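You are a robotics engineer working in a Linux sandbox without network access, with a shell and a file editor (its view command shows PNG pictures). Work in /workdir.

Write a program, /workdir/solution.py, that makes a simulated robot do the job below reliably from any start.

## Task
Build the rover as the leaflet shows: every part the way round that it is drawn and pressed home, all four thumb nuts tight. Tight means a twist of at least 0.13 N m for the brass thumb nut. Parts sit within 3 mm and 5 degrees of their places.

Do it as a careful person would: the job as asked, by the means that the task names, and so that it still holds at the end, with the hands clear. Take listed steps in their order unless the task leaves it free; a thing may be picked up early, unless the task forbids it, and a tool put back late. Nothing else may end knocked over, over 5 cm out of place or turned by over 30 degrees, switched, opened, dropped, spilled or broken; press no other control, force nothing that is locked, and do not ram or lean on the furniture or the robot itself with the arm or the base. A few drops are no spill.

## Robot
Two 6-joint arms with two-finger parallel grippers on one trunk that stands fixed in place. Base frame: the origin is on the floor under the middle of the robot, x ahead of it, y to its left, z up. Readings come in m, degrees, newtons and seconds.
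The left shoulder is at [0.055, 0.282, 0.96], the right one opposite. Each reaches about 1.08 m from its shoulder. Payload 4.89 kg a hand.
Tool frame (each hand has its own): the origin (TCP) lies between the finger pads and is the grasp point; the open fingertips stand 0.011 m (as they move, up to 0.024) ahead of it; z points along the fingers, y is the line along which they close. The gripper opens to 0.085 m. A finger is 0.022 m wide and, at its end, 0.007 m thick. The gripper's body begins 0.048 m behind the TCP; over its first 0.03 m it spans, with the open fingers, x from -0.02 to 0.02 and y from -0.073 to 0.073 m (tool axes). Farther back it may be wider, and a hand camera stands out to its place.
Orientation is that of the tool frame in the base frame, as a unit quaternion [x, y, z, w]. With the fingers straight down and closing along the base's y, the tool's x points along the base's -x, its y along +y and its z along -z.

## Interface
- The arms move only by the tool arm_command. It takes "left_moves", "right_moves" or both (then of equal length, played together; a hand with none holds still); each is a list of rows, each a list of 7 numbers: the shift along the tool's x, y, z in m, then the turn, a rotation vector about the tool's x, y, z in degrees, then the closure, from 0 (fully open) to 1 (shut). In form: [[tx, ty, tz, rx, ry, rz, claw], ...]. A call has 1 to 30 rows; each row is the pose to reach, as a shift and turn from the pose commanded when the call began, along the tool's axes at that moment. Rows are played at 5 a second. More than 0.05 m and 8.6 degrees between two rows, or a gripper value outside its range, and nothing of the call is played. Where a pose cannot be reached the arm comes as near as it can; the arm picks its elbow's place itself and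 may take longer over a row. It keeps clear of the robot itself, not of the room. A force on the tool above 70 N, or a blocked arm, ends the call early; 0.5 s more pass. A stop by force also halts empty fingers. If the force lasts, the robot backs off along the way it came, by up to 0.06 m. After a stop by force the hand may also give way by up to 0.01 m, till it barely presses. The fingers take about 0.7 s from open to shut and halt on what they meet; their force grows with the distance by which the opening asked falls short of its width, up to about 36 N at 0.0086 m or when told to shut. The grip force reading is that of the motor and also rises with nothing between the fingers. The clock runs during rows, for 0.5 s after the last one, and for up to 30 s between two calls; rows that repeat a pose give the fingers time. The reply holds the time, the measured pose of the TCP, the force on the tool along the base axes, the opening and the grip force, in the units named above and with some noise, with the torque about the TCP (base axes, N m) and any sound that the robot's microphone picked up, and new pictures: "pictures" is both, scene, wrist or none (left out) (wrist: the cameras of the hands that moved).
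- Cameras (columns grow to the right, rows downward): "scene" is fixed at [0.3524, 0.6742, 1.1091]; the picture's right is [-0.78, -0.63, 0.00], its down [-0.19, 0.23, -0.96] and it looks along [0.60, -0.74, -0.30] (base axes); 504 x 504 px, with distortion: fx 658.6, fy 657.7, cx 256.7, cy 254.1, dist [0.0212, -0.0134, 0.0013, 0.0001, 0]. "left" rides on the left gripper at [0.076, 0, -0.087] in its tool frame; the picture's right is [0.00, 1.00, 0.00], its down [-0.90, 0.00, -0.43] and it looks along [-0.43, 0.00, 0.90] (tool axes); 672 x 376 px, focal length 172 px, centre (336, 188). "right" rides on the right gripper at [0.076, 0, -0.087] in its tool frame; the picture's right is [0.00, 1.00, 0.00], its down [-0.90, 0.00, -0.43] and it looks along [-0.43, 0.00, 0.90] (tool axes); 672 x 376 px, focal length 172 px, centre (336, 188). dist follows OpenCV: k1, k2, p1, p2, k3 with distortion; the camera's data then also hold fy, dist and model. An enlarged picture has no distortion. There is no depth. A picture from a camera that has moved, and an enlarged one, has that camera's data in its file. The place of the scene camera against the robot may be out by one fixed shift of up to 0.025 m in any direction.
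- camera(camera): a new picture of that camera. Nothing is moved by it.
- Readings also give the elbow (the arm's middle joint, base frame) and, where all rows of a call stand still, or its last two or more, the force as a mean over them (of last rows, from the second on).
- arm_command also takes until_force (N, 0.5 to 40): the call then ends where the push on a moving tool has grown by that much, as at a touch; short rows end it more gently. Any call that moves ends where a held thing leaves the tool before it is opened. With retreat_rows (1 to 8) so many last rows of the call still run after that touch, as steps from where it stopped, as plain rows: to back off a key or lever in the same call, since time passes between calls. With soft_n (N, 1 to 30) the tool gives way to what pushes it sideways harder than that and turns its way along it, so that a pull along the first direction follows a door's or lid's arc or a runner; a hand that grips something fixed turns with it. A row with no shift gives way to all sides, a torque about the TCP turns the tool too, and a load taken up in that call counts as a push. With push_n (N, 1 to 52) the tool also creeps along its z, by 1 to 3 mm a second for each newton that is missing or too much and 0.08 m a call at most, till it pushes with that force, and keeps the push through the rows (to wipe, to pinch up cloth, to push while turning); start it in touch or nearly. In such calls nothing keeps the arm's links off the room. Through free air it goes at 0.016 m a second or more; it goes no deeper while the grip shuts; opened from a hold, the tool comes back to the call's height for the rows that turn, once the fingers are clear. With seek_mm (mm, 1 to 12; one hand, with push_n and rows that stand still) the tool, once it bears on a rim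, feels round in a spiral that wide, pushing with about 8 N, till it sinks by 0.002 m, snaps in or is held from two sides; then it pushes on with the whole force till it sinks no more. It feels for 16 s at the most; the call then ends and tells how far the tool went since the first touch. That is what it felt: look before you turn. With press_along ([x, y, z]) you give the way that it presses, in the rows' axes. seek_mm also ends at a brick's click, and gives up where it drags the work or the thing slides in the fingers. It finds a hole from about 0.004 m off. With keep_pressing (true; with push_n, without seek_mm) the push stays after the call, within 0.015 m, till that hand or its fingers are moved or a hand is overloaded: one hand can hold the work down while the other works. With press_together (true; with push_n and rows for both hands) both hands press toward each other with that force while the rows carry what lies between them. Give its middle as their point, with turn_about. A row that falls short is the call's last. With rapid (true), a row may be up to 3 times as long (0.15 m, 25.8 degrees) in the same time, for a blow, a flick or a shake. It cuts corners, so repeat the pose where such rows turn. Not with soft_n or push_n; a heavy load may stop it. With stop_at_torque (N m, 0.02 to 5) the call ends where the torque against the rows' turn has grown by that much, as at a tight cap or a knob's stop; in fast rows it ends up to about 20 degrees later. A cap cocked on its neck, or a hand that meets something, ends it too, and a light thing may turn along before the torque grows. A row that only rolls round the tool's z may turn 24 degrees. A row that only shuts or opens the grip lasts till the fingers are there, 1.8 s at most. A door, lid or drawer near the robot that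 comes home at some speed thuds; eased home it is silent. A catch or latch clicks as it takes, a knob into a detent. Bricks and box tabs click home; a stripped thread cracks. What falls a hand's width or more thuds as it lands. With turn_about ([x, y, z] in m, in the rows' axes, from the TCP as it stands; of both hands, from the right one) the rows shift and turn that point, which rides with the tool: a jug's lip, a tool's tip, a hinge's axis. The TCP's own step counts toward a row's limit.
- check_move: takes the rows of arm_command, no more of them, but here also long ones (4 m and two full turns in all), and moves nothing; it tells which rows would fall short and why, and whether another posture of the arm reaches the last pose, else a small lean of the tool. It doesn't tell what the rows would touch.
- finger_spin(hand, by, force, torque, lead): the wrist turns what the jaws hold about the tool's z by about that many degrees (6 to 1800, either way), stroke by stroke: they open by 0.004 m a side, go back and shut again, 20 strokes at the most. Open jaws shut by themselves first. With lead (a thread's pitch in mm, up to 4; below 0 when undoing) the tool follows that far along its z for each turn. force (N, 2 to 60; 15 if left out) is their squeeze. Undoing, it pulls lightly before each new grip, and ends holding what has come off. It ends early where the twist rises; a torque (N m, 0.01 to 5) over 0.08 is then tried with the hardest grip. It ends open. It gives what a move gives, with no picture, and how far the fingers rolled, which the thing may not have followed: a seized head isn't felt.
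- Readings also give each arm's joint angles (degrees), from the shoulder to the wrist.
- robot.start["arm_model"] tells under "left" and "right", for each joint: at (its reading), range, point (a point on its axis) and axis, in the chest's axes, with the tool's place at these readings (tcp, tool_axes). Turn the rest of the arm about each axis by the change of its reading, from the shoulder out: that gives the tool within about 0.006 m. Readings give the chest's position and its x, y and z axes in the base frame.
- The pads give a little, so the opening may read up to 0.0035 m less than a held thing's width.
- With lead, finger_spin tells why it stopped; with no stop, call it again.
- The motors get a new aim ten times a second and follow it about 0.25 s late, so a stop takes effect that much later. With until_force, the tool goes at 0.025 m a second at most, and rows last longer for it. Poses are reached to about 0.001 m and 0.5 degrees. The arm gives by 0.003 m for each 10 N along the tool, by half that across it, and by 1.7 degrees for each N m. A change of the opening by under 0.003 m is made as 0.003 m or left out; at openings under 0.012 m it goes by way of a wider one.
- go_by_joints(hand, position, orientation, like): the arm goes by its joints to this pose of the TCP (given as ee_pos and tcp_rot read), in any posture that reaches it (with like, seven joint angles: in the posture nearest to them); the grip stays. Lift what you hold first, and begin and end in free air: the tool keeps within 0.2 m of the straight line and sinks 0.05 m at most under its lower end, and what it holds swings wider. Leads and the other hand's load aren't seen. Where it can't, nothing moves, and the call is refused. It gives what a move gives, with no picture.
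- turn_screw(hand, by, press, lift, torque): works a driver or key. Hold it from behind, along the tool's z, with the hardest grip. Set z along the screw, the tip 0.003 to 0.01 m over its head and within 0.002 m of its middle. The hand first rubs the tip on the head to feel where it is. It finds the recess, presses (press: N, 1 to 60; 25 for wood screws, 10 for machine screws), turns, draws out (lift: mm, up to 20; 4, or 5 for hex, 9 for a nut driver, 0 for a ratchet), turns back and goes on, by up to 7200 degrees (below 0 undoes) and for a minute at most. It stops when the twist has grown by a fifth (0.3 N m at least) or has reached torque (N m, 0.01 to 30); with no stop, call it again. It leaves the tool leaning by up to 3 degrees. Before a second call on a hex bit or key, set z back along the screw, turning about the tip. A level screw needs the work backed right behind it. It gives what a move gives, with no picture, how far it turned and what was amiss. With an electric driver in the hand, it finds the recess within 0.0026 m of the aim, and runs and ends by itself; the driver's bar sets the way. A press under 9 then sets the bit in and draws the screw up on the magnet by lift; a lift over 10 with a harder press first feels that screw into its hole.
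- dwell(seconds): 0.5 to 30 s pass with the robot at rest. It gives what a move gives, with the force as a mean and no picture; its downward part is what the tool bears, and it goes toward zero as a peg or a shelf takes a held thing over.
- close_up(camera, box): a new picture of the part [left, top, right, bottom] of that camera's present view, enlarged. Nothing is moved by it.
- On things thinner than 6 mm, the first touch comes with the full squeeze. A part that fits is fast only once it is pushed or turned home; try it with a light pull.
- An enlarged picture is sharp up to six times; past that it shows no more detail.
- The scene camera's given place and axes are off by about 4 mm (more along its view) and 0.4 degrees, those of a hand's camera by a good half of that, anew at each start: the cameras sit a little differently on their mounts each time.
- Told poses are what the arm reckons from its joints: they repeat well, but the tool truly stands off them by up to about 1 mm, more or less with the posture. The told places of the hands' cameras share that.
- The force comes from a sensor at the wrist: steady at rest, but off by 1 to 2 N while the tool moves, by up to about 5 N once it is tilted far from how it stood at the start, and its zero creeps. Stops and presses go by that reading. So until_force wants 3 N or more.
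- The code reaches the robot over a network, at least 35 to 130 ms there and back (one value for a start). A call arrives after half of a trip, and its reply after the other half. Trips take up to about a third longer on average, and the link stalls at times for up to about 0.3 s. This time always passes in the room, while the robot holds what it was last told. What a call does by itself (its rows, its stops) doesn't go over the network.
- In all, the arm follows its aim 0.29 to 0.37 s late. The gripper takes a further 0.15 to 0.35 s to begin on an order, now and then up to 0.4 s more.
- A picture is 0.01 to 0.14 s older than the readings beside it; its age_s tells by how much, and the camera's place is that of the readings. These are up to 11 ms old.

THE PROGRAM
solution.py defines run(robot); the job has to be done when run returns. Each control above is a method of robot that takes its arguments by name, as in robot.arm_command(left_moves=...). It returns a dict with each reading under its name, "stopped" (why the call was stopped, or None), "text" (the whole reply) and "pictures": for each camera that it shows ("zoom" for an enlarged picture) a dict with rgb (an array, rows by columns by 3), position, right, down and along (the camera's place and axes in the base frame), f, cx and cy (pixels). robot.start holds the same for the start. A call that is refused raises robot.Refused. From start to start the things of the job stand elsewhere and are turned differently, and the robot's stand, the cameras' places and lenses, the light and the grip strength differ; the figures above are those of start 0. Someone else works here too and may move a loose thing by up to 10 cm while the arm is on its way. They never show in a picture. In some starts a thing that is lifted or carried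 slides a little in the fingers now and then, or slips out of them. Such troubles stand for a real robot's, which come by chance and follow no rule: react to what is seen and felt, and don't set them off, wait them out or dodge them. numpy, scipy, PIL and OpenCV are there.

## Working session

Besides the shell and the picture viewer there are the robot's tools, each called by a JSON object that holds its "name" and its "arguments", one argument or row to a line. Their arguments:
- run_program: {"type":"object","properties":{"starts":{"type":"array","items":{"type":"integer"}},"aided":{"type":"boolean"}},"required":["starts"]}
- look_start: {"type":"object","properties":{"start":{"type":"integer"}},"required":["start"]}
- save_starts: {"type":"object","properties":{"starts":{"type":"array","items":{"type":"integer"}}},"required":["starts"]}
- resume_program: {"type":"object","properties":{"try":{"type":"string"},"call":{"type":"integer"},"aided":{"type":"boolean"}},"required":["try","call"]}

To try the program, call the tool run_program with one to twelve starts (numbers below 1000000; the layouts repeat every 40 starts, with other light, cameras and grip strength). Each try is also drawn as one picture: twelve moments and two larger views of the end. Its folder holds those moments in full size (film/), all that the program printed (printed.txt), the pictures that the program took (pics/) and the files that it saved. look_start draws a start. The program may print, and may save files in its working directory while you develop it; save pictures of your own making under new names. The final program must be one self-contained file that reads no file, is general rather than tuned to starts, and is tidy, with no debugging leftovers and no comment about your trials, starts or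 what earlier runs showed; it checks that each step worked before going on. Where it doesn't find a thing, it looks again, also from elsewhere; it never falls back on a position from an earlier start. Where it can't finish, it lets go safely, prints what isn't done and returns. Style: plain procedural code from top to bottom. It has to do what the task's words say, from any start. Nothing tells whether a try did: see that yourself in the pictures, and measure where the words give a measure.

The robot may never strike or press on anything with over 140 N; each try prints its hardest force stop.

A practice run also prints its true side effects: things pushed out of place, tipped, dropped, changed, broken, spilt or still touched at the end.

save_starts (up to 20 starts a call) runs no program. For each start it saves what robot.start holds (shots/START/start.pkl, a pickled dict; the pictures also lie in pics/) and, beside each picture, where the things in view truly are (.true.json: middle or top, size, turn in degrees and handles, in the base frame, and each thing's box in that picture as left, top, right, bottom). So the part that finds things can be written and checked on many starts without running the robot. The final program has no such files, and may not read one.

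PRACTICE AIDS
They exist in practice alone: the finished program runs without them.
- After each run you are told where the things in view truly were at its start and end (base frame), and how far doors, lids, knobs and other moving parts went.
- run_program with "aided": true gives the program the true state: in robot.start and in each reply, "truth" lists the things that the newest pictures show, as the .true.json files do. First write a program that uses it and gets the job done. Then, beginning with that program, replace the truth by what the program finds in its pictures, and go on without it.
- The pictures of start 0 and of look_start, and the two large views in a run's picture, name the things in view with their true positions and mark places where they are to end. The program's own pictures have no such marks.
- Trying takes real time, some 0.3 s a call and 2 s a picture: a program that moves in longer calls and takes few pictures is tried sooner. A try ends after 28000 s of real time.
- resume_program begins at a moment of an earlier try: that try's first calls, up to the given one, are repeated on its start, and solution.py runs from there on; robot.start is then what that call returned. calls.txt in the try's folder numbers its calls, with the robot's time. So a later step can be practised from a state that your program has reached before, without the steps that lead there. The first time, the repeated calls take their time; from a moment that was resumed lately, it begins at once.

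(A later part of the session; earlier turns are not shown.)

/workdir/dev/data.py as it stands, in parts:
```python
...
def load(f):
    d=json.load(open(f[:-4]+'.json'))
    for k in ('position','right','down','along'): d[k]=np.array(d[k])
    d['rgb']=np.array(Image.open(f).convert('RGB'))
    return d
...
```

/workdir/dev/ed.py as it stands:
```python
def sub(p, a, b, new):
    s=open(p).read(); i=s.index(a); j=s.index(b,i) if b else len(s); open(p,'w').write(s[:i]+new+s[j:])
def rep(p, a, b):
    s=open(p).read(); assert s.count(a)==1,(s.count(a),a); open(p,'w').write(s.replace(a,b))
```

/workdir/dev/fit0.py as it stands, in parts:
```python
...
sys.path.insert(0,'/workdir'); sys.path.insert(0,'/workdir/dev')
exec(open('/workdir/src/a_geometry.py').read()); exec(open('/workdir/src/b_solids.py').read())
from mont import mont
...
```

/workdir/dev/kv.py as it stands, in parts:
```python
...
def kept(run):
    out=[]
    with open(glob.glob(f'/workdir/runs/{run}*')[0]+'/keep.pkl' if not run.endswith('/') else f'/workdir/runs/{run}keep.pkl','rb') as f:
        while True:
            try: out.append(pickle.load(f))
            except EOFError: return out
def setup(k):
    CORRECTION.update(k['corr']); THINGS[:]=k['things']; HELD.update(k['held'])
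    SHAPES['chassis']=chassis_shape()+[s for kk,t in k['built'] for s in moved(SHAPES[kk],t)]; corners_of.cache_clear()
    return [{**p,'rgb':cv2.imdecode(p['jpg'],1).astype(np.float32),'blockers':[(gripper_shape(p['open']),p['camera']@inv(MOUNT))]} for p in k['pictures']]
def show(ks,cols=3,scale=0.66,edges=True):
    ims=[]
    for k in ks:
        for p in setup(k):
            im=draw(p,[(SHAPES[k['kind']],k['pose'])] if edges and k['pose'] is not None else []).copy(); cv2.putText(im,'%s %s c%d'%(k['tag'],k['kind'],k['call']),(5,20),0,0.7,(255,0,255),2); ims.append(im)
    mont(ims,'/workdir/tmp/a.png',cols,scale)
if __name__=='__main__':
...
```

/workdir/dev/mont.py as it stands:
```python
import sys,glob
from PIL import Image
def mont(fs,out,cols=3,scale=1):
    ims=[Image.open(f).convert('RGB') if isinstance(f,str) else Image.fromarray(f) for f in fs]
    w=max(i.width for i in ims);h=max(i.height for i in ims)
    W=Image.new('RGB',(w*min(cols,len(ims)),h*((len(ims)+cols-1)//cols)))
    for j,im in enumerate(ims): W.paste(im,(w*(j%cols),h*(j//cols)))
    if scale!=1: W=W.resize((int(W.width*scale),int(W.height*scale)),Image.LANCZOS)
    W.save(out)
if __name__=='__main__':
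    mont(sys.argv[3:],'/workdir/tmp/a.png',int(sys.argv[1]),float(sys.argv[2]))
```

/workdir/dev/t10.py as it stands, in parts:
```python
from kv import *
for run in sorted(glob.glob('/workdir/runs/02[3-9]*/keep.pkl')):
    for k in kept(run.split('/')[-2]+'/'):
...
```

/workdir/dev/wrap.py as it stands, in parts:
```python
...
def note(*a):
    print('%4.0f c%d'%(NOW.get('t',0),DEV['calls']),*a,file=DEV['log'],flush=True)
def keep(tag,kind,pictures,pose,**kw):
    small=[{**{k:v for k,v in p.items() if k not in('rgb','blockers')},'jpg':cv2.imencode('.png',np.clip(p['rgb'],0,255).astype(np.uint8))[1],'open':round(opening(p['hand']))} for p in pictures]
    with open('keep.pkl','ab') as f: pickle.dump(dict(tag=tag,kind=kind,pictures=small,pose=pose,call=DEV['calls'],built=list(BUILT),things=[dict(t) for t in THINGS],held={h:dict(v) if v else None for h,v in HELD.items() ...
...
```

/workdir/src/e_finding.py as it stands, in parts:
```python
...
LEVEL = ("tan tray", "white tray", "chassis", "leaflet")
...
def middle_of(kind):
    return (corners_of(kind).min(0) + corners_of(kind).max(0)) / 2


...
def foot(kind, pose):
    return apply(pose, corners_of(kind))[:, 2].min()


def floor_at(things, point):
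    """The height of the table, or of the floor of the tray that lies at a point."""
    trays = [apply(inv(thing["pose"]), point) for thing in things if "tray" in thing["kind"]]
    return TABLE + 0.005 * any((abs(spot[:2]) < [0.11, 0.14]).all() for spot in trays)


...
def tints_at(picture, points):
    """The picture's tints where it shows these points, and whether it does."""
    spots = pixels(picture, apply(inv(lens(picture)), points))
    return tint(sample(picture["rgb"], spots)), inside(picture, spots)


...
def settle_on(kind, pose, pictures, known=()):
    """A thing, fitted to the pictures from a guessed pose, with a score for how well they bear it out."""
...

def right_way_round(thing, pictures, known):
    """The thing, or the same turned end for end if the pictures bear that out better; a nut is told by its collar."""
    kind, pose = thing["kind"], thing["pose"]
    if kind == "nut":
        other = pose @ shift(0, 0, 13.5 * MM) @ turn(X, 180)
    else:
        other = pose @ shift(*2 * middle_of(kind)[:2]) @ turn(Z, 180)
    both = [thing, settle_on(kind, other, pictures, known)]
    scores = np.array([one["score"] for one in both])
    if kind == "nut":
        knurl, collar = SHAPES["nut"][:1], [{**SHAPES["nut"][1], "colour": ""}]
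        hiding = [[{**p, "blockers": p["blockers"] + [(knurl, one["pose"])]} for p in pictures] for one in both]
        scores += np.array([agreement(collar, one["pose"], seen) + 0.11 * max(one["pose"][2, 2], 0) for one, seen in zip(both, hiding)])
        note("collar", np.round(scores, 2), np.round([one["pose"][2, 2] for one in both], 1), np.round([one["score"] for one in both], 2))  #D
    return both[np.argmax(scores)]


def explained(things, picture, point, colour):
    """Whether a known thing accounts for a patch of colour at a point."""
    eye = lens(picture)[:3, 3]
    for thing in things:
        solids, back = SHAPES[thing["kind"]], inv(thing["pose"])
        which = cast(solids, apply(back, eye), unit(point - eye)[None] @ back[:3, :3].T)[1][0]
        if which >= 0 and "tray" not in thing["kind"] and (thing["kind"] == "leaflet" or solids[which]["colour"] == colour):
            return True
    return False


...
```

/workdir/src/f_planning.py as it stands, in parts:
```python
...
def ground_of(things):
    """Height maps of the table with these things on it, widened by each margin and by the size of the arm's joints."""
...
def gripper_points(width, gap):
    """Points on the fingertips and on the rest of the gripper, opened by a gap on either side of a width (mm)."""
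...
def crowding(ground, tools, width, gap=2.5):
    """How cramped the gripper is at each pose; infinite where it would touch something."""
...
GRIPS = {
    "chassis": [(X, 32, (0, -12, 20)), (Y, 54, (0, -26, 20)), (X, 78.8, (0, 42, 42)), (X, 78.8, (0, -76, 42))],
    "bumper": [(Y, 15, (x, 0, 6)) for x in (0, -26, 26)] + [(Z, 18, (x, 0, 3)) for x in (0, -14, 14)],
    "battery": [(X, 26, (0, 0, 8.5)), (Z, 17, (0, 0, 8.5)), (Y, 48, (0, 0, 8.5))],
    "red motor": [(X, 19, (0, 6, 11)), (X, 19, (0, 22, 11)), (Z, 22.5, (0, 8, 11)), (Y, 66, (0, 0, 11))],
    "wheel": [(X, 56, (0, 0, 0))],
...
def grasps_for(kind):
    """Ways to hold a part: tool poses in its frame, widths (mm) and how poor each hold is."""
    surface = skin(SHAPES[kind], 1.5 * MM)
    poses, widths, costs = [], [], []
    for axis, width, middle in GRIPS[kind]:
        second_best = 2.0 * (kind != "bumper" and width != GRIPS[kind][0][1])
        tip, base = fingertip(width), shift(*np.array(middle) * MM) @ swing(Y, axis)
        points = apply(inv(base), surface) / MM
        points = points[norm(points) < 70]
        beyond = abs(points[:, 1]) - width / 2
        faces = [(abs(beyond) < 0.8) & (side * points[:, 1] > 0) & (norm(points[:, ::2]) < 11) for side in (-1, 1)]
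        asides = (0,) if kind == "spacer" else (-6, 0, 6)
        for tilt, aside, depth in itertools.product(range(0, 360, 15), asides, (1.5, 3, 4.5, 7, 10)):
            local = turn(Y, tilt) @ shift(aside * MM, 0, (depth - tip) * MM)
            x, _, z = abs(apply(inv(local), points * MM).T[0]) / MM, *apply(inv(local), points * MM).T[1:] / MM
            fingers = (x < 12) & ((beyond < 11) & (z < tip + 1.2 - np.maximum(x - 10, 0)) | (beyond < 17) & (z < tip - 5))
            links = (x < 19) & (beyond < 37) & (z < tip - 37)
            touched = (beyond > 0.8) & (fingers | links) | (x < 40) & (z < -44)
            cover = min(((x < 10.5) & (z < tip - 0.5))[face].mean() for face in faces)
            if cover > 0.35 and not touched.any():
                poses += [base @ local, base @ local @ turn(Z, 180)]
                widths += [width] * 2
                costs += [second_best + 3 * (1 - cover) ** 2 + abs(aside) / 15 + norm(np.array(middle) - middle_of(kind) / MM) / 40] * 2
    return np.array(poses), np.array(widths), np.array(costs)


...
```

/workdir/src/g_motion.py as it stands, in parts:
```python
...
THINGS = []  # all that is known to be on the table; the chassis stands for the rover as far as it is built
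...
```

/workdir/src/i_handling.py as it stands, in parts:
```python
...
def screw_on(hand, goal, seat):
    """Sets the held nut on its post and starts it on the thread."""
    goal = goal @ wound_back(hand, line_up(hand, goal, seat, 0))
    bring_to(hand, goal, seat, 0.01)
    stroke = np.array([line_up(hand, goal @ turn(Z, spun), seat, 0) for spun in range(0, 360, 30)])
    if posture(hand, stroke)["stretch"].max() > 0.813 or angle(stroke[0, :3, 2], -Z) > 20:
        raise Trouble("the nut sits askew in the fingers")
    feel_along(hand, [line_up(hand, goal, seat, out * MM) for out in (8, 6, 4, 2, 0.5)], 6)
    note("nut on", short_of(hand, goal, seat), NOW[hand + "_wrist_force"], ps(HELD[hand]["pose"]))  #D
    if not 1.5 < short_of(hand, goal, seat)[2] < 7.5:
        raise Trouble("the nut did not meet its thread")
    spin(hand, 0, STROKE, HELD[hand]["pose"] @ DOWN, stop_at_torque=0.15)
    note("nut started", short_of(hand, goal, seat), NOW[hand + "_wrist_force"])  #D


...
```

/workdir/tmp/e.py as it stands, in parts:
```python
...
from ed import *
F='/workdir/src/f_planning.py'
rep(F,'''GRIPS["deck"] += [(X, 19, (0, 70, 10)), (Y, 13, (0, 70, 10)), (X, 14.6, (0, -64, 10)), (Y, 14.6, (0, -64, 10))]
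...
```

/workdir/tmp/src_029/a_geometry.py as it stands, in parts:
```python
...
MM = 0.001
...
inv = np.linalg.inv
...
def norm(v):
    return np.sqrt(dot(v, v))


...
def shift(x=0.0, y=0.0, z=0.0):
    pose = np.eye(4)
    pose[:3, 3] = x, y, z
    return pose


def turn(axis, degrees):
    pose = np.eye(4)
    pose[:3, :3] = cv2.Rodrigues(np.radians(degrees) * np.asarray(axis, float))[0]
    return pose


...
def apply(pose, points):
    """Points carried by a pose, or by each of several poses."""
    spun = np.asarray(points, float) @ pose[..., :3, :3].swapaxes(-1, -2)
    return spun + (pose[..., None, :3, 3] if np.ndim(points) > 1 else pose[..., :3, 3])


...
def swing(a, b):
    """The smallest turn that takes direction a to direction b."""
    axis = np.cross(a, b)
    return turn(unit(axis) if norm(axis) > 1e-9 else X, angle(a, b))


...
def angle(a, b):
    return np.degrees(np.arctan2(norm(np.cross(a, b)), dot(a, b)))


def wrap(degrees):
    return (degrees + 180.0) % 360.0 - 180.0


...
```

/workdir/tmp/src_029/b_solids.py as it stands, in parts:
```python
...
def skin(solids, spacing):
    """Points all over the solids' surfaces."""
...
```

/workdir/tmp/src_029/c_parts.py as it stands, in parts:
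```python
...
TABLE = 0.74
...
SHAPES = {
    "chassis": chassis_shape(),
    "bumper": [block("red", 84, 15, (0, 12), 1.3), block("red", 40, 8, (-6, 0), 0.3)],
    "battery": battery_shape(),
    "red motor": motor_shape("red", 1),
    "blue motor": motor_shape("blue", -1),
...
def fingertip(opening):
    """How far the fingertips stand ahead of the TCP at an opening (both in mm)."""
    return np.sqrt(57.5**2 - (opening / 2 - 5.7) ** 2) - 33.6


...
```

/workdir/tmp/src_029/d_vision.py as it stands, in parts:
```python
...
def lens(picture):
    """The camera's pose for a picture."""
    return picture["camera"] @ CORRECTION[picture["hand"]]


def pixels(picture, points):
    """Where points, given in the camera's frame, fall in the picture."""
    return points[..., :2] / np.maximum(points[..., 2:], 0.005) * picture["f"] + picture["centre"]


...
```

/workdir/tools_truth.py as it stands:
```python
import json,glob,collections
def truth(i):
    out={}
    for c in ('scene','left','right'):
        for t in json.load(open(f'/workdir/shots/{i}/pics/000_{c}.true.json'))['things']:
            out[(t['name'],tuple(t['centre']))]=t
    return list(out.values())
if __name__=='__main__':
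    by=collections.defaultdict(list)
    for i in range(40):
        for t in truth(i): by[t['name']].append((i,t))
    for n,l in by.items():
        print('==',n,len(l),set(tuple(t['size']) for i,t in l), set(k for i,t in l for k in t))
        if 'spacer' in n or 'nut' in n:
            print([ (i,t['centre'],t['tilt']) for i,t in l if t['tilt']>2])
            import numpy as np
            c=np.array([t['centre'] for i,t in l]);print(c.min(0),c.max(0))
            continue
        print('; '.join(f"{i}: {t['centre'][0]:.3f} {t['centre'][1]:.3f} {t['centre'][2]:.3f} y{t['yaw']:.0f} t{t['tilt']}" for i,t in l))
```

```bash
cd /workdir/dev && cat > t11.py <<'EOF'
from kv import *
# collect nut examine records
out=[]
for run in sorted(glob.glob('/workdir/runs/02[3-9]*/keep.pkl')+glob.glob('/workdir/runs/03*/keep.pkl')):
    name=run.split('/')[-2]
    for k in kept(name+'/'):
        if k['tag']=='examine' and k['kind']=='nut':
            k['run']=name; out.append(k)
pickle.dump(out,open('../tmp/nuts.pkl','wb'))
ims=[]
for k in out:
    P=setup(k)
    for p in P:
        c=pixels(p,apply(inv(lens(p)),apply(k['pose'],[0,0,0.007]))); r=int(0.016*p['f']/norm(lens(p)[:3,3]-k['pose'][:3,3]))
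        im=cv2.getRectSubPix(np.clip(p['rgb'],0,255).astype(np.uint8),(2*r,2*r),tuple(map(float,c)))
        im=cv2.resize(im,(130,130),interpolation=cv2.INTER_CUBIC); cv2.putText(im,'%s c%d %.1f'%(k['run'][9:],k['call'],k['pose'][2,2]),(2,12),0,0.42,(255,0,255),1); ims.append(im)
print(len(out))
mont(ims,'/workdir/tmp/a.png',12,1.0)
EOF
python t11.py
```

```text
75
```

View /workdir/tmp/a.png

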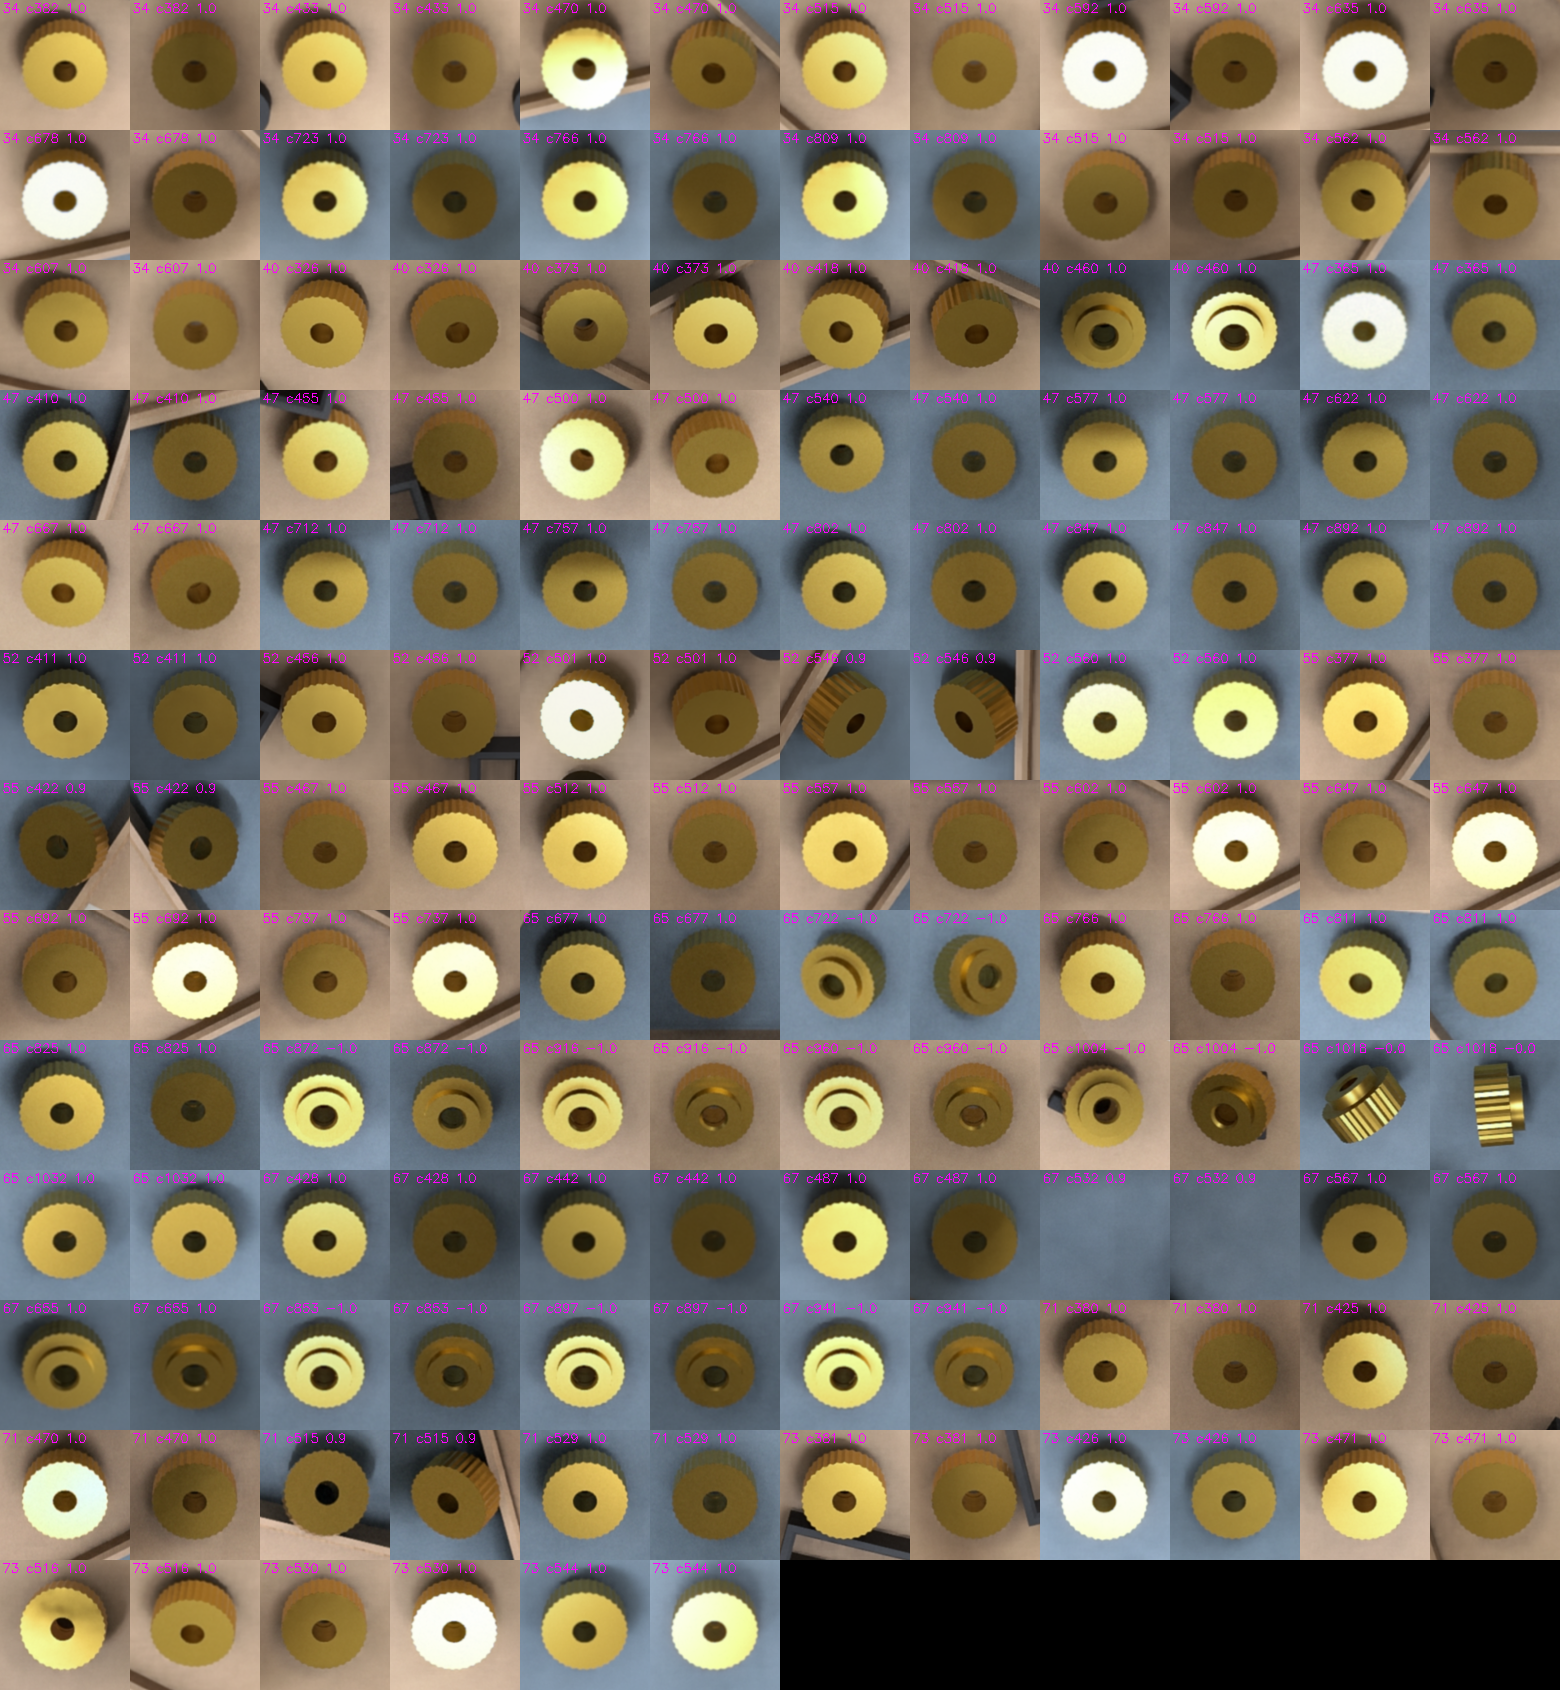

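```bash
cd /workdir/dev && cat > t12.py <<'EOF'
from kv import *
K=pickle.load(open('../tmp/nuts.pkl','rb'))
def relief(pose,pictures):
    up=pose[2,2]>0
    r=np.linspace(4,8.3,16)
    around=np.radians(np.arange(0,360,12))[:,None]
    pts=apply(pose,np.stack([r*np.cos(around),r*np.sin(around),0*r*around+(11 if up else 2.5)],-1)*MM)
    out=[]
    for p in pictures:
        light=tints_at(p,pts)[0][...,2]
        bend=light-ndimage.gaussian_filter1d(light,3,mode='nearest')
        out.append(np.percentile(np.ptp(bend,axis=1),80))
    return np.array(out)
for k in K:
    P=setup(k); known=[t for t in THINGS if t['kind'] in LEVEL]
    t=settle_on('nut',k['pose'],P,known); o=settle_on('nut',t['pose']@shift(0,0,13.5*MM)@turn(X,180),P,known)
    fl=floor_at(known,t['pose'][:3,3])
    print(k['run'][9:],k['call'],*['| up %.1f sc %.2f foot %.1f rel %s'%(x['pose'][2,2],x['score'],(foot('nut',x['pose'])-fl)*1e3,relief(x['pose'],P)) for x in sorted((t,o),key=lambda x:-x['pose'][2,2])])
EOF
python t12.py
```

```text
34 382 | up 1.0 sc 0.54 foot -0.3 rel [0.01 0.02] | up -1.0 sc 0.46 foot 2.2 rel [0.01 0.02]
34 433 | up 1.0 sc 0.54 foot -0.1 rel [0.01 0.02] | up -1.0 sc 0.46 foot 2.4 rel [0.01 0.02]
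34 470 | up 1.0 sc 0.54 foot -0.1 rel [0.03 0.02] | up -1.0 sc 0.45 foot 1.8 rel [0.03 0.02]
34 515 | up 1.0 sc 0.55 foot -0.0 rel [0.01 0.02] | up -1.0 sc 0.46 foot 2.5 rel [0.01 0.01]
34 592 | up 1.0 sc 0.54 foot 0.1 rel [0.   0.02] | up -1.0 sc 0.43 foot 2.5 rel [0.01 0.02]
34 635 | up 1.0 sc 0.52 foot 0.0 rel [0.01 0.02] | up -1.0 sc 0.42 foot 2.3 rel [0.01 0.02]
34 678 | up 1.0 sc 0.55 foot 0.1 rel [0.01 0.02] | up -1.0 sc 0.43 foot 2.5 rel [0.01 0.02]
34 723 | up 1.0 sc 0.57 foot -0.3 rel [0.01 0.02] | up -1.0 sc 0.45 foot 2.1 rel [0.01 0.02]
34 766 | up 1.0 sc 0.56 foot -0.4 rel [0.01 0.02] | up -1.0 sc 0.45 foot 1.8 rel [0.01 0.02]
34 809 | up 1.0 sc 0.57 foot -0.1 rel [0.01 0.02] | up -1.0 sc 0.46 foot 2.3 rel [0.01 0.02]
34 515 | up 1.0 sc 0.45 foot -0.7 rel [0.02 0.02] | up -1.0 sc 0.39 foot 0.8 rel [0.02 0.02]
34 562 | up 1.0 sc 0.53 foot 0.1 rel [0.02 0.02] | up -1.0 sc 0.45 foot 2.1 rel [0.02 0.02]
34 607 | up 1.0 sc 0.50 foot -0.9 rel [0.01 0.01] | up -1.0 sc 0.43 foot 1.4 rel [0.01 0.01]
40 326 | up 1.0 sc 0.61 foot 0.1 rel [0.01 0.02] | up -1.0 sc 0.51 foot 2.6 rel [0.01 0.02]
40 373 | up 1.0 sc 0.60 foot 0.5 rel [0.02 0.01] | up -1.0 sc 0.50 foot 2.4 rel [0.02 0.01]
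40 418 | up 1.0 sc 0.60 foot 0.4 rel [0.01 0.02] | up -1.0 sc 0.53 foot 2.3 rel [0.01 0.02]
40 460 | up 1.0 sc 0.58 foot -2.7 rel [0.6 1.2] | up -1.0 sc 0.57 foot -0.8 rel [0.62 1.23]
47 365 | up 1.0 sc 0.64 foot -0.4 rel [0.01 0.03] | up -1.0 sc 0.51 foot 2.0 rel [0.01 0.03]
47 410 | up 1.0 sc 0.54 foot -0.5 rel [0.02 0.04] | up -1.0 sc 0.45 foot 1.9 rel [0.02 0.04]
47 455 | up 1.0 sc 0.50 foot -1.2 rel [0.02 0.05] | up -1.0 sc 0.43 foot 1.2 rel [0.02 0.05]
47 500 | up 1.0 sc 0.58 foot 0.0 rel [0.01 0.03] | up -1.0 sc 0.49 foot 2.5 rel [0.01 0.03]
47 540 | up 1.0 sc 0.60 foot -0.5 rel [0.03 0.04] | up -1.0 sc 0.50 foot 1.9 rel [0.04 0.04]
47 577 | up 1.0 sc 0.63 foot -1.0 rel [0.04 0.04] | up -1.0 sc 0.51 foot 1.4 rel [0.04 0.04]
47 622 | up 1.0 sc 0.61 foot -0.2 rel [0.04 0.04] | up -1.0 sc 0.50 foot 2.2 rel [0.04 0.04]
47 667 | up 1.0 sc 0.57 foot -0.1 rel [0.02 0.03] | up -1.0 sc 0.50 foot 2.3 rel [0.02 0.04]
47 712 | up 1.0 sc 0.61 foot -0.4 rel [0.03 0.04] | up -1.0 sc 0.50 foot 2.0 rel [0.03 0.04]
47 757 | up 1.0 sc 0.62 foot -0.3 rel [0.05 0.04] | up -1.0 sc 0.51 foot 2.2 rel [0.05 0.04]
47 802 | up 1.0 sc 0.57 foot -0.3 rel [0.02 0.04] | up -1.0 sc 0.48 foot 2.2 rel [0.02 0.04]
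47 847 | up 1.0 sc 0.62 foot -0.9 rel [0.02 0.04] | up -1.0 sc 0.51 foot 1.5 rel [0.02 0.04]
47 892 | up 1.0 sc 0.63 foot -0.5 rel [0.03 0.04] | up -1.0 sc 0.51 foot 2.0 rel [0.03 0.04]
52 411 | up 1.0 sc 0.60 foot -0.3 rel [0.01 0.02] | up -1.0 sc 0.48 foot 2.2 rel [0.01 0.02]
52 456 | up 1.0 sc 0.55 foot -0.3 rel [0.01 0.01] | up -1.0 sc 0.46 foot 2.2 rel [0.01 0.01]
52 501 | up 1.0 sc 0.59 foot -0.5 rel [0.   0.01] | up -1.0 sc 0.48 foot 2.0 rel [0.   0.01]
52 546 | up 0.9 sc 0.61 foot 0.8 rel [0.01 0.01] | up -0.9 sc 0.54 foot 1.0 rel [0.01 0.01]
52 560 | up 1.0 sc 0.62 foot 0.7 rel [0.01 0.01] | up -1.0 sc 0.51 foot 3.2 rel [0.01 0.01]
55 377 | up 1.0 sc 0.56 foot 0.1 rel [0.02 0.03] | up -1.0 sc 0.49 foot 2.4 rel [0.02 0.03]
55 422 | up 0.9 sc 0.61 foot -0.1 rel [0.04 0.04] | up -0.9 sc 0.49 foot 0.4 rel [0.04 0.04]
55 467 | up 1.0 sc 0.54 foot 0.2 rel [0.03 0.02] | up -1.0 sc 0.47 foot 2.6 rel [0.03 0.02]
55 512 | up 1.0 sc 0.55 foot -0.0 rel [0.02 0.04] | up -1.0 sc 0.47 foot 2.5 rel [0.02 0.03]
55 557 | up 1.0 sc 0.59 foot -0.1 rel [0.02 0.03] | up -1.0 sc 0.51 foot 2.4 rel [0.02 0.04]
55 602 | up 1.0 sc 0.52 foot -1.1 rel [0.03 0.01] | up -1.0 sc 0.43 foot 1.1 rel [0.04 0.01]
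55 647 | up 1.0 sc 0.58 foot -0.0 rel [0.03 0.01] | up -1.0 sc 0.48 foot 2.4 rel [0.03 0.01]
55 692 | up 1.0 sc 0.57 foot -0.2 rel [0.04 0.01] | up -1.0 sc 0.47 foot 2.3 rel [0.03 0.01]
55 737 | up 1.0 sc 0.58 foot -0.5 rel [0.03 0.01] | up -1.0 sc 0.48 foot 1.9 rel [0.03 0.01]
65 677 | up 1.0 sc 0.50 foot -0.0 rel [0.03 0.05] | up -1.0 sc 0.44 foot 2.2 rel [0.03 0.05]
65 722 | up 1.0 sc 0.63 foot -2.8 rel [0.46 0.3 ] | up -1.0 sc 0.57 foot -0.5 rel [0.46 0.32]
65 766 | up 1.0 sc 0.46 foot -0.3 rel [0.02 0.04] | up -1.0 sc 0.41 foot 1.9 rel [0.02 0.04]
65 811 | up 1.0 sc 0.56 foot 0.5 rel [0.02 0.02] | up -1.0 sc 0.49 foot 3.1 rel [0.01 0.02]
65 825 | up 1.0 sc 0.48 foot -0.1 rel [0.02 0.05] | up -1.0 sc 0.42 foot 2.0 rel [0.02 0.06]
65 872 | up 1.0 sc 0.43 foot -3.3 rel [1.01 0.57] | up -1.0 sc 0.45 foot -1.2 rel [1.   0.62]
65 916 | up 1.0 sc 0.49 foot -2.6 rel [1.03 0.27] | up -1.0 sc 0.47 foot -1.0 rel [1.1  0.27]
65 960 | up 1.0 sc 0.49 foot -3.1 rel [1.   0.24] | up -1.0 sc 0.45 foot -1.2 rel [1.04 0.26]
65 1004 | up 1.0 sc 0.53 foot -0.6 rel [0.53 0.4 ] | up -1.0 sc 0.50 foot 0.5 rel [0.64 0.38]
65 1018 | up -0.0 sc 0.59 foot -0.8 rel [0.32 0.37] | up -0.0 sc 0.45 foot -0.5 rel [0.9  1.04]
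65 1032 | up 1.0 sc 0.61 foot -0.0 rel [0.01 0.01] | up -1.0 sc 0.52 foot 2.5 rel [0.02 0.02]
67 428 | up 1.0 sc 0.58 foot 0.5 rel [0.01 0.04] | up -1.0 sc 0.48 foot 3.0 rel [0.01 0.03]
67 442 | up 1.0 sc 0.55 foot 0.0 rel [0.01 0.02] | up -1.0 sc 0.44 foot 2.4 rel [0.01 0.02]
67 487 | up 1.0 sc 0.58 foot -0.6 rel [0.01 0.03] | up -1.0 sc 0.46 foot 1.8 rel [0.01 0.03]
67 532 | up 0.9 sc 0.01 foot 9.7 rel [0.02 0.02] | up -0.9 sc 0.01 foot 9.7 rel [0.02 0.02]
67 567 | up 1.0 sc 0.59 foot -0.3 rel [0.02 0.02] | up -1.0 sc 0.47 foot 2.2 rel [0.02 0.02]
67 655 | up 1.0 sc 0.56 foot -3.5 rel [0.54 0.29] | up -1.0 sc 0.53 foot -1.1 rel [0.56 0.27]
67 853 | up 1.0 sc 0.59 foot -2.7 rel [1.02 0.22] | up -1.0 sc 0.53 foot -0.5 rel [0.99 0.23]
67 897 | up 1.0 sc 0.58 foot -3.1 rel [0.98 0.28] | up -1.0 sc 0.54 foot -0.9 rel [0.99 0.32]
67 941 | up 1.0 sc 0.58 foot -2.7 rel [0.94 0.18] | up -1.0 sc 0.54 foot -0.7 rel [0.93 0.2 ]
71 380 | up 1.0 sc 0.54 foot 0.2 rel [0.03 0.05] | up -1.0 sc 0.47 foot 2.7 rel [0.03 0.04]
71 425 | up 1.0 sc 0.54 foot 0.3 rel [0.02 0.05] | up -1.0 sc 0.47 foot 2.8 rel [0.03 0.05]
71 470 | up 1.0 sc 0.55 foot 0.5 rel [0.01 0.05] | up -1.0 sc 0.46 foot 2.9 rel [0.01 0.04]
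71 515 | up 0.9 sc 0.63 foot 0.9 rel [0.04 0.04] | up -0.9 sc 0.56 foot 1.3 rel [0.04 0.04]
71 529 | up 1.0 sc 0.61 foot 0.1 rel [0.02 0.04] | up -1.0 sc 0.51 foot 2.5 rel [0.02 0.04]
73 381 | up 1.0 sc 0.56 foot 0.2 rel [0.01 0.02] | up -1.0 sc 0.49 foot 2.7 rel [0.02 0.02]
73 426 | up 1.0 sc 0.63 foot 0.4 rel [0.01 0.02] | up -1.0 sc 0.52 foot 2.8 rel [0.01 0.02]
73 471 | up 1.0 sc 0.57 foot 0.2 rel [0.01 0.02] | up -1.0 sc 0.48 foot 2.7 rel [0.01 0.02]
73 516 | up 1.0 sc 0.60 foot 0.3 rel [0.04 0.02] | up -1.0 sc 0.51 foot 2.9 rel [0.04 0.02]
73 530 | up 1.0 sc 0.56 foot 0.3 rel [0.03 0.01] | up -1.0 sc 0.45 foot 2.7 rel [0.02 0.01]
73 544 | up 1.0 sc 0.62 foot 0.2 rel [0.01 0.01] | up -1.0 sc 0.51 foot 2.7 rel [0.01 0.01]
```

```bash
cd /workdir/dev && cat > t13.py <<'EOF'
from core import *
kind='nut'; ground=ground_of([])
surface = skin(SHAPES[kind], 0.7 * MM)
axis,width,middle=GRIPS[kind][0]
tip, base = fingertip(width), shift(*np.array(middle) * MM) @ swing(Y, axis)
points = apply(inv(base), surface) / MM
beyond = abs(points[:, 1]) - width / 2
faces = [(abs(beyond) < 0.8) & (side * points[:, 1] > 0) & (norm(points[:, ::2]) < 11) for side in (-1, 1)]
flip=shift(.7,0,TABLE+0.011)@turn(X,180)
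for tilt in range(0,360,15):
    T=flip@base@turn(Y,tilt); tl=angle(T[:3,2],-Z)
    if tl>61: continue
    best=[]
    for aside,depth in itertools.product(range(-9,10,1),np.arange(-3,4,0.5)):
        local = turn(Y, tilt) @ shift(aside * MM, 0, (depth - tip) * MM)
        x, _, z = abs(apply(inv(local), points * MM).T[0]) / MM, *apply(inv(local), points * MM).T[1:] / MM
        cover = min(((x < 10.5) & (z < tip - 0.5))[face].mean() for face in faces)
        tool_=(flip@base@local)[None]
        tips,rest=gripper_points(width,2.5)
        lo=[(apply(tool_[0],p)[:,2].min()-TABLE)*1e3 for p in (tips,rest)]
        c=crowding(ground,tool_,width)[0]
        if c<np.inf: best.append((round(cover,2),aside,depth,round(c,1),np.round(lo,1).tolist()))
    print(tilt,round(tl),sorted(best,reverse=True)[:5])
EOF
python t13.py
```

```text
0 0 [(np.float64(0.76), 7, np.float64(3.5), np.float64(2.5), [0.8, 25.0]), (np.float64(0.76), 6, np.float64(3.5), np.float64(2.5), [0.8, 25.0]), (np.float64(0.76), 5, np.float64(3.5), np.float64(2.5), [0.8, 25.0]), (np.float64(0.76), 4, np.float64(3.5), np.float64(2.5), [0.8, 25.0]), (np.float64(0.76), 3, np.float64(3.5), np.float64(2.5), [0.8, 25.0])]
15 15 [(np.float64(0.74), 7, np.float64(3.5), np.float64(2.6), [0.8, 24.2]), (np.float64(0.72), 6, np.float64(3.0), np.float64(2.1), [1.0, 24.4]), (np.float64(0.72), 5, np.float64(3.0), np.float64(2.7), [0.8, 24.1]), (np.float64(0.69), 7, np.float64(3.0), np.float64(1.8), [1.3, 24.6]), (np.float64(0.66), 6, np.float64(2.5), np.float64(1.7), [1.5, 24.9])]
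30 30 [(np.float64(0.72), 7, np.float64(3.5), np.float64(3.0), [0.6, 22.0]), (np.float64(0.68), 6, np.float64(2.5), np.float64(2.2), [1.0, 22.3]), (np.float64(0.67), 7, np.float64(3.0), np.float64(2.1), [1.1, 22.4]), (np.float64(0.63), 8, np.float64(3.5), np.float64(2.0), [1.1, 22.5]), (np.float64(0.63), 7, np.float64(2.5), np.float64(1.7), [1.5, 22.8])]
45 45 [(np.float64(0.67), 7, np.float64(3.0), np.float64(2.6), [0.8, 18.9]), (np.float64(0.63), 8, np.float64(3.5), np.float64(2.0), [1.1, 19.3]), (np.float64(0.63), 7, np.float64(2.5), np.float64(2.0), [1.1, 19.3]), (np.float64(0.61), 6, np.float64(2.0), np.float64(2.6), [0.8, 18.9]), (np.float64(0.59), 8, np.float64(3.0), np.float64(1.7), [1.5, 19.6])]
60 60 [(np.float64(0.68), 7, np.float64(3.0), np.float64(2.8), [0.7, 14.3]), (np.float64(0.63), 8, np.float64(3.5), np.float64(1.8), [1.3, 15.0]), (np.float64(0.62), 7, np.float64(2.5), np.float64(2.2), [1.0, 14.6]), (np.float64(0.6), 8, np.float64(3.0), np.float64(1.6), [1.6, 15.2]), (np.float64(0.57), 9, np.float64(3.5), np.float64(1.4), [2.2, 15.8])]
300 60 []
315 45 [(np.float64(0.68), -7, np.float64(3.0), np.float64(2.6), [0.8, 18.9]), (np.float64(0.63), -7, np.float64(2.5), np.float64(2.0), [1.1, 19.3]), (np.float64(0.62), -8, np.float64(3.5), np.float64(2.0), [1.1, 19.3]), (np.float64(0.61), -6, np.float64(2.0), np.float64(2.6), [0.8, 18.9]), (np.float64(0.59), -8, np.float64(3.0), np.float64(1.7), [1.5, 19.6])]
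330 30 [(np.float64(0.72), -7, np.float64(3.5), np.float64(3.0), [0.6, 22.0]), (np.float64(0.68), -6, np.float64(2.5), np.float64(2.2), [1.0, 22.3]), (np.float64(0.67), -7, np.float64(3.0), np.float64(2.1), [1.1, 22.4]), (np.float64(0.63), -5, np.float64(2.0), np.float64(2.3), [0.9, 22.3]), (np.float64(0.63), -6, np.float64(2.0), np.float64(1.7), [1.4, 22.8])]
345 15 [(np.float64(0.74), -7, np.float64(3.5), np.float64(2.6), [0.8, 24.2]), (np.float64(0.72), -5, np.float64(3.0), np.float64(2.7), [0.8, 24.1]), (np.float64(0.72), -6, np.float64(3.0), np.float64(2.1), [1.0, 24.4]), (np.float64(0.7), -7, np.float64(3.0), np.float64(1.8), [1.3, 24.6]), (np.float64(0.66), -3, np.float64(2.5), np.float64(2.7), [0.7, 24.1])]
```

```bash
cd /workdir/dev && cat > t13.py <<'EOF'
from core import *
kind='nut'; ground=ground_of([])
surface = skin(SHAPES[kind], 0.7 * MM)
axis,width,middle=GRIPS[kind][0]
tip, base = fingertip(width), shift(*np.array(middle) * MM) @ swing(Y, axis)
points = apply(inv(base), surface) / MM
beyond = abs(points[:, 1]) - width / 2
faces = [(abs(beyond) < 0.8) & (side * points[:, 1] > 0) & (norm(points[:, ::2]) < 11) for side in (-1, 1)]
flip=shift(.7,0,TABLE+0.011)@turn(X,180); upr=shift(.7,0,TABLE)
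rims=[shift(.7,0,TABLE+0.0099)@turn(X,s) for s in (90,-90)]
tips,rest=gripper_points(width,2.5)
for name,A in (('flip',flip),('upright',upr)):
  for tilt in range(0,360,15):
    T=A@base@turn(Y,tilt); tl=angle(T[:3,2],-Z)
    B=min(rims,key=lambda B:angle((B@base@turn(Y,tilt))[:3,2],-Z))
    if tl>61 or tl<29 or T[0,2]+T[1,2]<0: continue
    best=[]
    for aside,depth in itertools.product(range(-9,10,1),np.arange(-3,4,0.5)):
        local = turn(Y, tilt) @ shift(aside * MM, 0, (depth - tip) * MM)
        x, _, z = abs(apply(inv(local), points * MM).T[0]) / MM, *apply(inv(local), points * MM).T[1:] / MM
        cover = min(((x < 10.5) & (z < tip - 0.5))[face].mean() for face in faces)
        tools=np.array([A@base@local,B@base@local])
        lo=[(apply(t,tips)[:,2].min()-TABLE)*1e3 for t in tools]
        c=crowding(ground,tools,width).sum()
        if c<np.inf: best.append((round(float(cover),2),aside,float(depth),round(float(c),1),np.round(lo,1).tolist()))
    print(name,tilt,round(tl),*sorted(best,reverse=True)[:6])
EOF
python t13.py
```

```text
flip 30 30
flip 45 45 (0.36, 4, 0.0, 5.4, [0.8, 0.7]) (0.3, 4, -0.5, 4.1, [1.1, 1.1]) (0.23, 5, -1.0, 4.1, [2.2, 0.7]) (0.23, 4, -1.0, 3.4, [1.5, 1.4]) (0.23, 3, -1.0, 4.0, [0.8, 2.1]) (0.19, 5, -1.5, 3.3, [2.5, 1.1])
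flip 60 60 (0.5, 7, 1.5, 3.9, [1.5, 1.0]) (0.46, 6, 1.0, 3.9, [0.8, 1.9]) (0.43, 7, 1.0, 3.3, [1.7, 1.4]) (0.41, 6, 0.5, 3.4, [1.1, 2.3]) (0.39, 7, 0.5, 2.9, [2.0, 1.8]) (0.38, 8, 1.0, 3.6, [2.6, 0.9])
upright 210 30
upright 225 45 (0.68, 2, 1.5, 4.9, [0.7, 1.1]) (0.61, 3, 1.0, 4.3, [1.8, 0.7]) (0.61, 2, 1.0, 3.8, [1.0, 1.4]) (0.53, 3, 0.5, 3.5, [2.1, 1.1]) (0.53, 2, 0.5, 3.3, [1.4, 1.8]) (0.53, 1, 0.5, 4.1, [0.7, 2.5])
upright 240 60 (0.83, 5, 3.0, 4.7, [1.4, 0.7]) (0.78, 5, 2.5, 3.6, [1.6, 1.1]) (0.78, 4, 2.5, 4.3, [0.8, 1.6]) (0.76, 6, 2.5, 4.4, [2.5, 0.6]) (0.72, 5, 2.0, 3.1, [1.9, 1.5]) (0.72, 4, 2.0, 3.6, [1.0, 2.0])
```

```bash
cd /workdir && python - <<'EOF'
import sys; sys.path.insert(0,'dev')
from ed import *
p='src/e_finding.py'
sub(p,'def right_way_round','def explained','''def relief(nut, pictures):
    """How uneven the upper face of a nut looks at least: it is plain but for the collar."""
    radii, around = np.linspace(4, 8.3, 16), np.radians(np.arange(0, 360, 12))[:, None]
    face = np.stack(np.broadcast_arrays(radii * np.cos(around), radii * np.sin(around), 11 if nut[2, 2] > 0 else 2.5), -1)
    light = np.array([tints_at(picture, apply(nut, face * MM))[0][..., 2] for picture in pictures])
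    return np.percentile(np.ptp(light - ndimage.gaussian_filter1d(light, 3, mode="nearest"), axis=2), 80, axis=1).min()


def right_way_round(thing, pictures, known):
    """The thing, or the same turned end for end if the pictures bear that out better."""
    kind, pose = thing["kind"], thing["pose"]
    reverse = shift(0, 0, 13.5 * MM) @ turn(X, 180) if kind == "nut" else shift(*2 * middle_of(kind)[:2]) @ turn(Z, 180)
    other = settle_on(kind, pose @ reverse, pictures, known)
    if kind == "nut" and abs(pose[2, 2]) > 0.7:
        note("relief %.2f" % relief(pose, pictures))  #D
        return thing if (relief(pose, pictures) > 0.1) == (pose[2, 2] < 0) else other
    return max(thing, other, key=lambda one: one["score"])


''')
p='src/f_planning.py'
rep(p,'''    surface = skin(SHAPES[kind], 1.5 * MM)
    poses, widths, costs = [], [], []
''','''    surface = skin(SHAPES[kind], (0.7 if kind == "nut" else 1.5) * MM)
    asides = {"spacer": (0,), "nut": (-7, -4, 0, 4, 7)}.get(kind, (-6, 0, 6))
    depths = (0, 1.4, 3, 4.5) if kind == "nut" else (1.5, 3, 4.5, 7, 10)
    poses, widths, costs = [], [], []
''')
rep(p,'''        asides = (0,) if kind == "spacer" else (-6, 0, 6)
        for tilt, aside, depth in itertools.product(range(0, 360, 15), asides, (1.5, 3, 4.5, 7, 10)):''','''        for tilt, aside, depth in itertools.product(range(0, 360, 15), asides, depths):''')
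p='src/a_geometry.py'
sub(p,'def wrap(','DOWN =','')
p='src/i_handling.py'
rep(p,'if not 1.5 < short_of','if not 2.6 < short_of')
EOF
grep -n "wrap(" src/*.py; grep -h "nut on" runs/029*/log.txt runs/030*/log.txt | cut -c1-60 | awk '{print $2,$5,$6,$7,$8}' | tr '\n' ';' | cut -c1-2500; cd dev; python t10.py 2>&1 | grep -v "^[0-9_a-z]* [0-9]* nut 0.[0-9]* relief 0.0" | head -70
```

```text
c383 [-1.04 0.44 4.33] [0.0,;c470 [-0.22 0.02 0.44] [-0.2,;c375 [-0.33 0.39 3.92] [0.2,;c465 [-0.26 -0.52 5.99] [1.6,;c677 [-0.09 0.3 4.43] [0.9,;c421 [-0.13 -0.27 4.37] [0.4,;c466 [-0.37 0.64 4.62] [0.3,;c511 [ 0.32 -0.8 4.25];c570 [0.59 0.14 4.68] [0.1,;c432 [0.43 0.4 3.87] [-0.8,;c477 [0.28 0.37 4.47] [-1.0,;c522 [ 0.17 -0.27 4.58];c747 [-0.46 0.09 0.49] [-1.0,;c687 [ 0.1 -0.37 4.08];c776 [ 0.31 -0.73 5.14];c835 [-0.01 -0.49 6.19] [0.2,;c1042 [0.46 0.56 4.42] [-1.3,;c452 [0.1 0.25 4.05] [-0.8,;c497 [-0.24 -0.26 4.15] [-1.1,;c577 [-0.42 0.48 4.7 ];c665 [-0.59 -0.08 1.92] [-1.3,;c390 [-0.16 0.14 4.01] [0.8,;c435 [0.4 0.1 5.23] [0.8,;c480 [-0.12 -0.1 4.65] [0.6,;c539 [ 0.4 -0.64 4.64];c391 [0.21 0.1 4.96] [0.2,;c436 [ 0.04 -0.47 4.39];c481 [0.15 0.27 4.87] [0.6,;c554 [ 0.04 -0.34 4.61];
start34 362 deck 0.59 start34 382 nut 0.54 relief 0.01
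start40 308 deck 0.63 start40 326 nut 0.61 relief 0.01
start40 460 nut 0.58 relief 0.60
   FLIPPED [ 813.3 -140.3  750.7] [ -69.08    2.96 -179.03] 0.5682573204064597
start47 347 deck 0.59 start47 365 nut 0.64 relief 0.01
start52 294 deck 0.61 start52 335 deck 0.44    FLIPPED [904.3 285.1 757. ] [163.48  -0.09  -0.34] 0.6006602821901776
start52 393 deck 0.60 start52 411 nut 0.60 relief 0.01
start55 359 deck 0.60 start55 377 nut 0.56 relief 0.02
stations
7 true tilt 0 relief 0.14
7 true tilt 0 relief 0.16
7 true tilt 0 relief 0.02
7 true tilt 0 relief 0.28
12 true tilt 0 relief 0.38
12 true tilt 30 relief 0.07
12 true tilt 0 relief 0.34
12 true tilt 0 relief 0.28
14 true tilt 0 relief 0.12
14 true tilt 0 relief 0.16
14 true tilt 0 relief 0.26
14 true tilt 0 relief 0.19
21 true tilt 0 relief 0.24
21 true tilt 0 relief 0.27
21 true tilt 0 relief 0.27
21 true tilt 0 relief 0.39
25 true tilt 0 relief 0.22
25 true tilt 0 relief 0.25
25 true tilt 180 relief 0.28
25 true tilt 0 relief 0.03
26 true tilt 0 relief 0.03
26 true tilt 0 relief 0.18
26 true tilt 0 relief 0.06
26 true tilt 0 relief 0.09
27 true tilt 0 relief 0.22
27 true tilt 0 relief 0.29
27 true tilt 180 relief 0.13
27 true tilt 0 relief 0.22
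28 true tilt 0 relief 0.10
28 true tilt 0 relief 0.05
28 true tilt 0 relief 0.03
28 true tilt 0 relief 0.24
38 true tilt 0 relief 0.02
38 true tilt 0 relief 0.01
38 true tilt 0 relief 0.03
38 true tilt 0 relief 0.01
```

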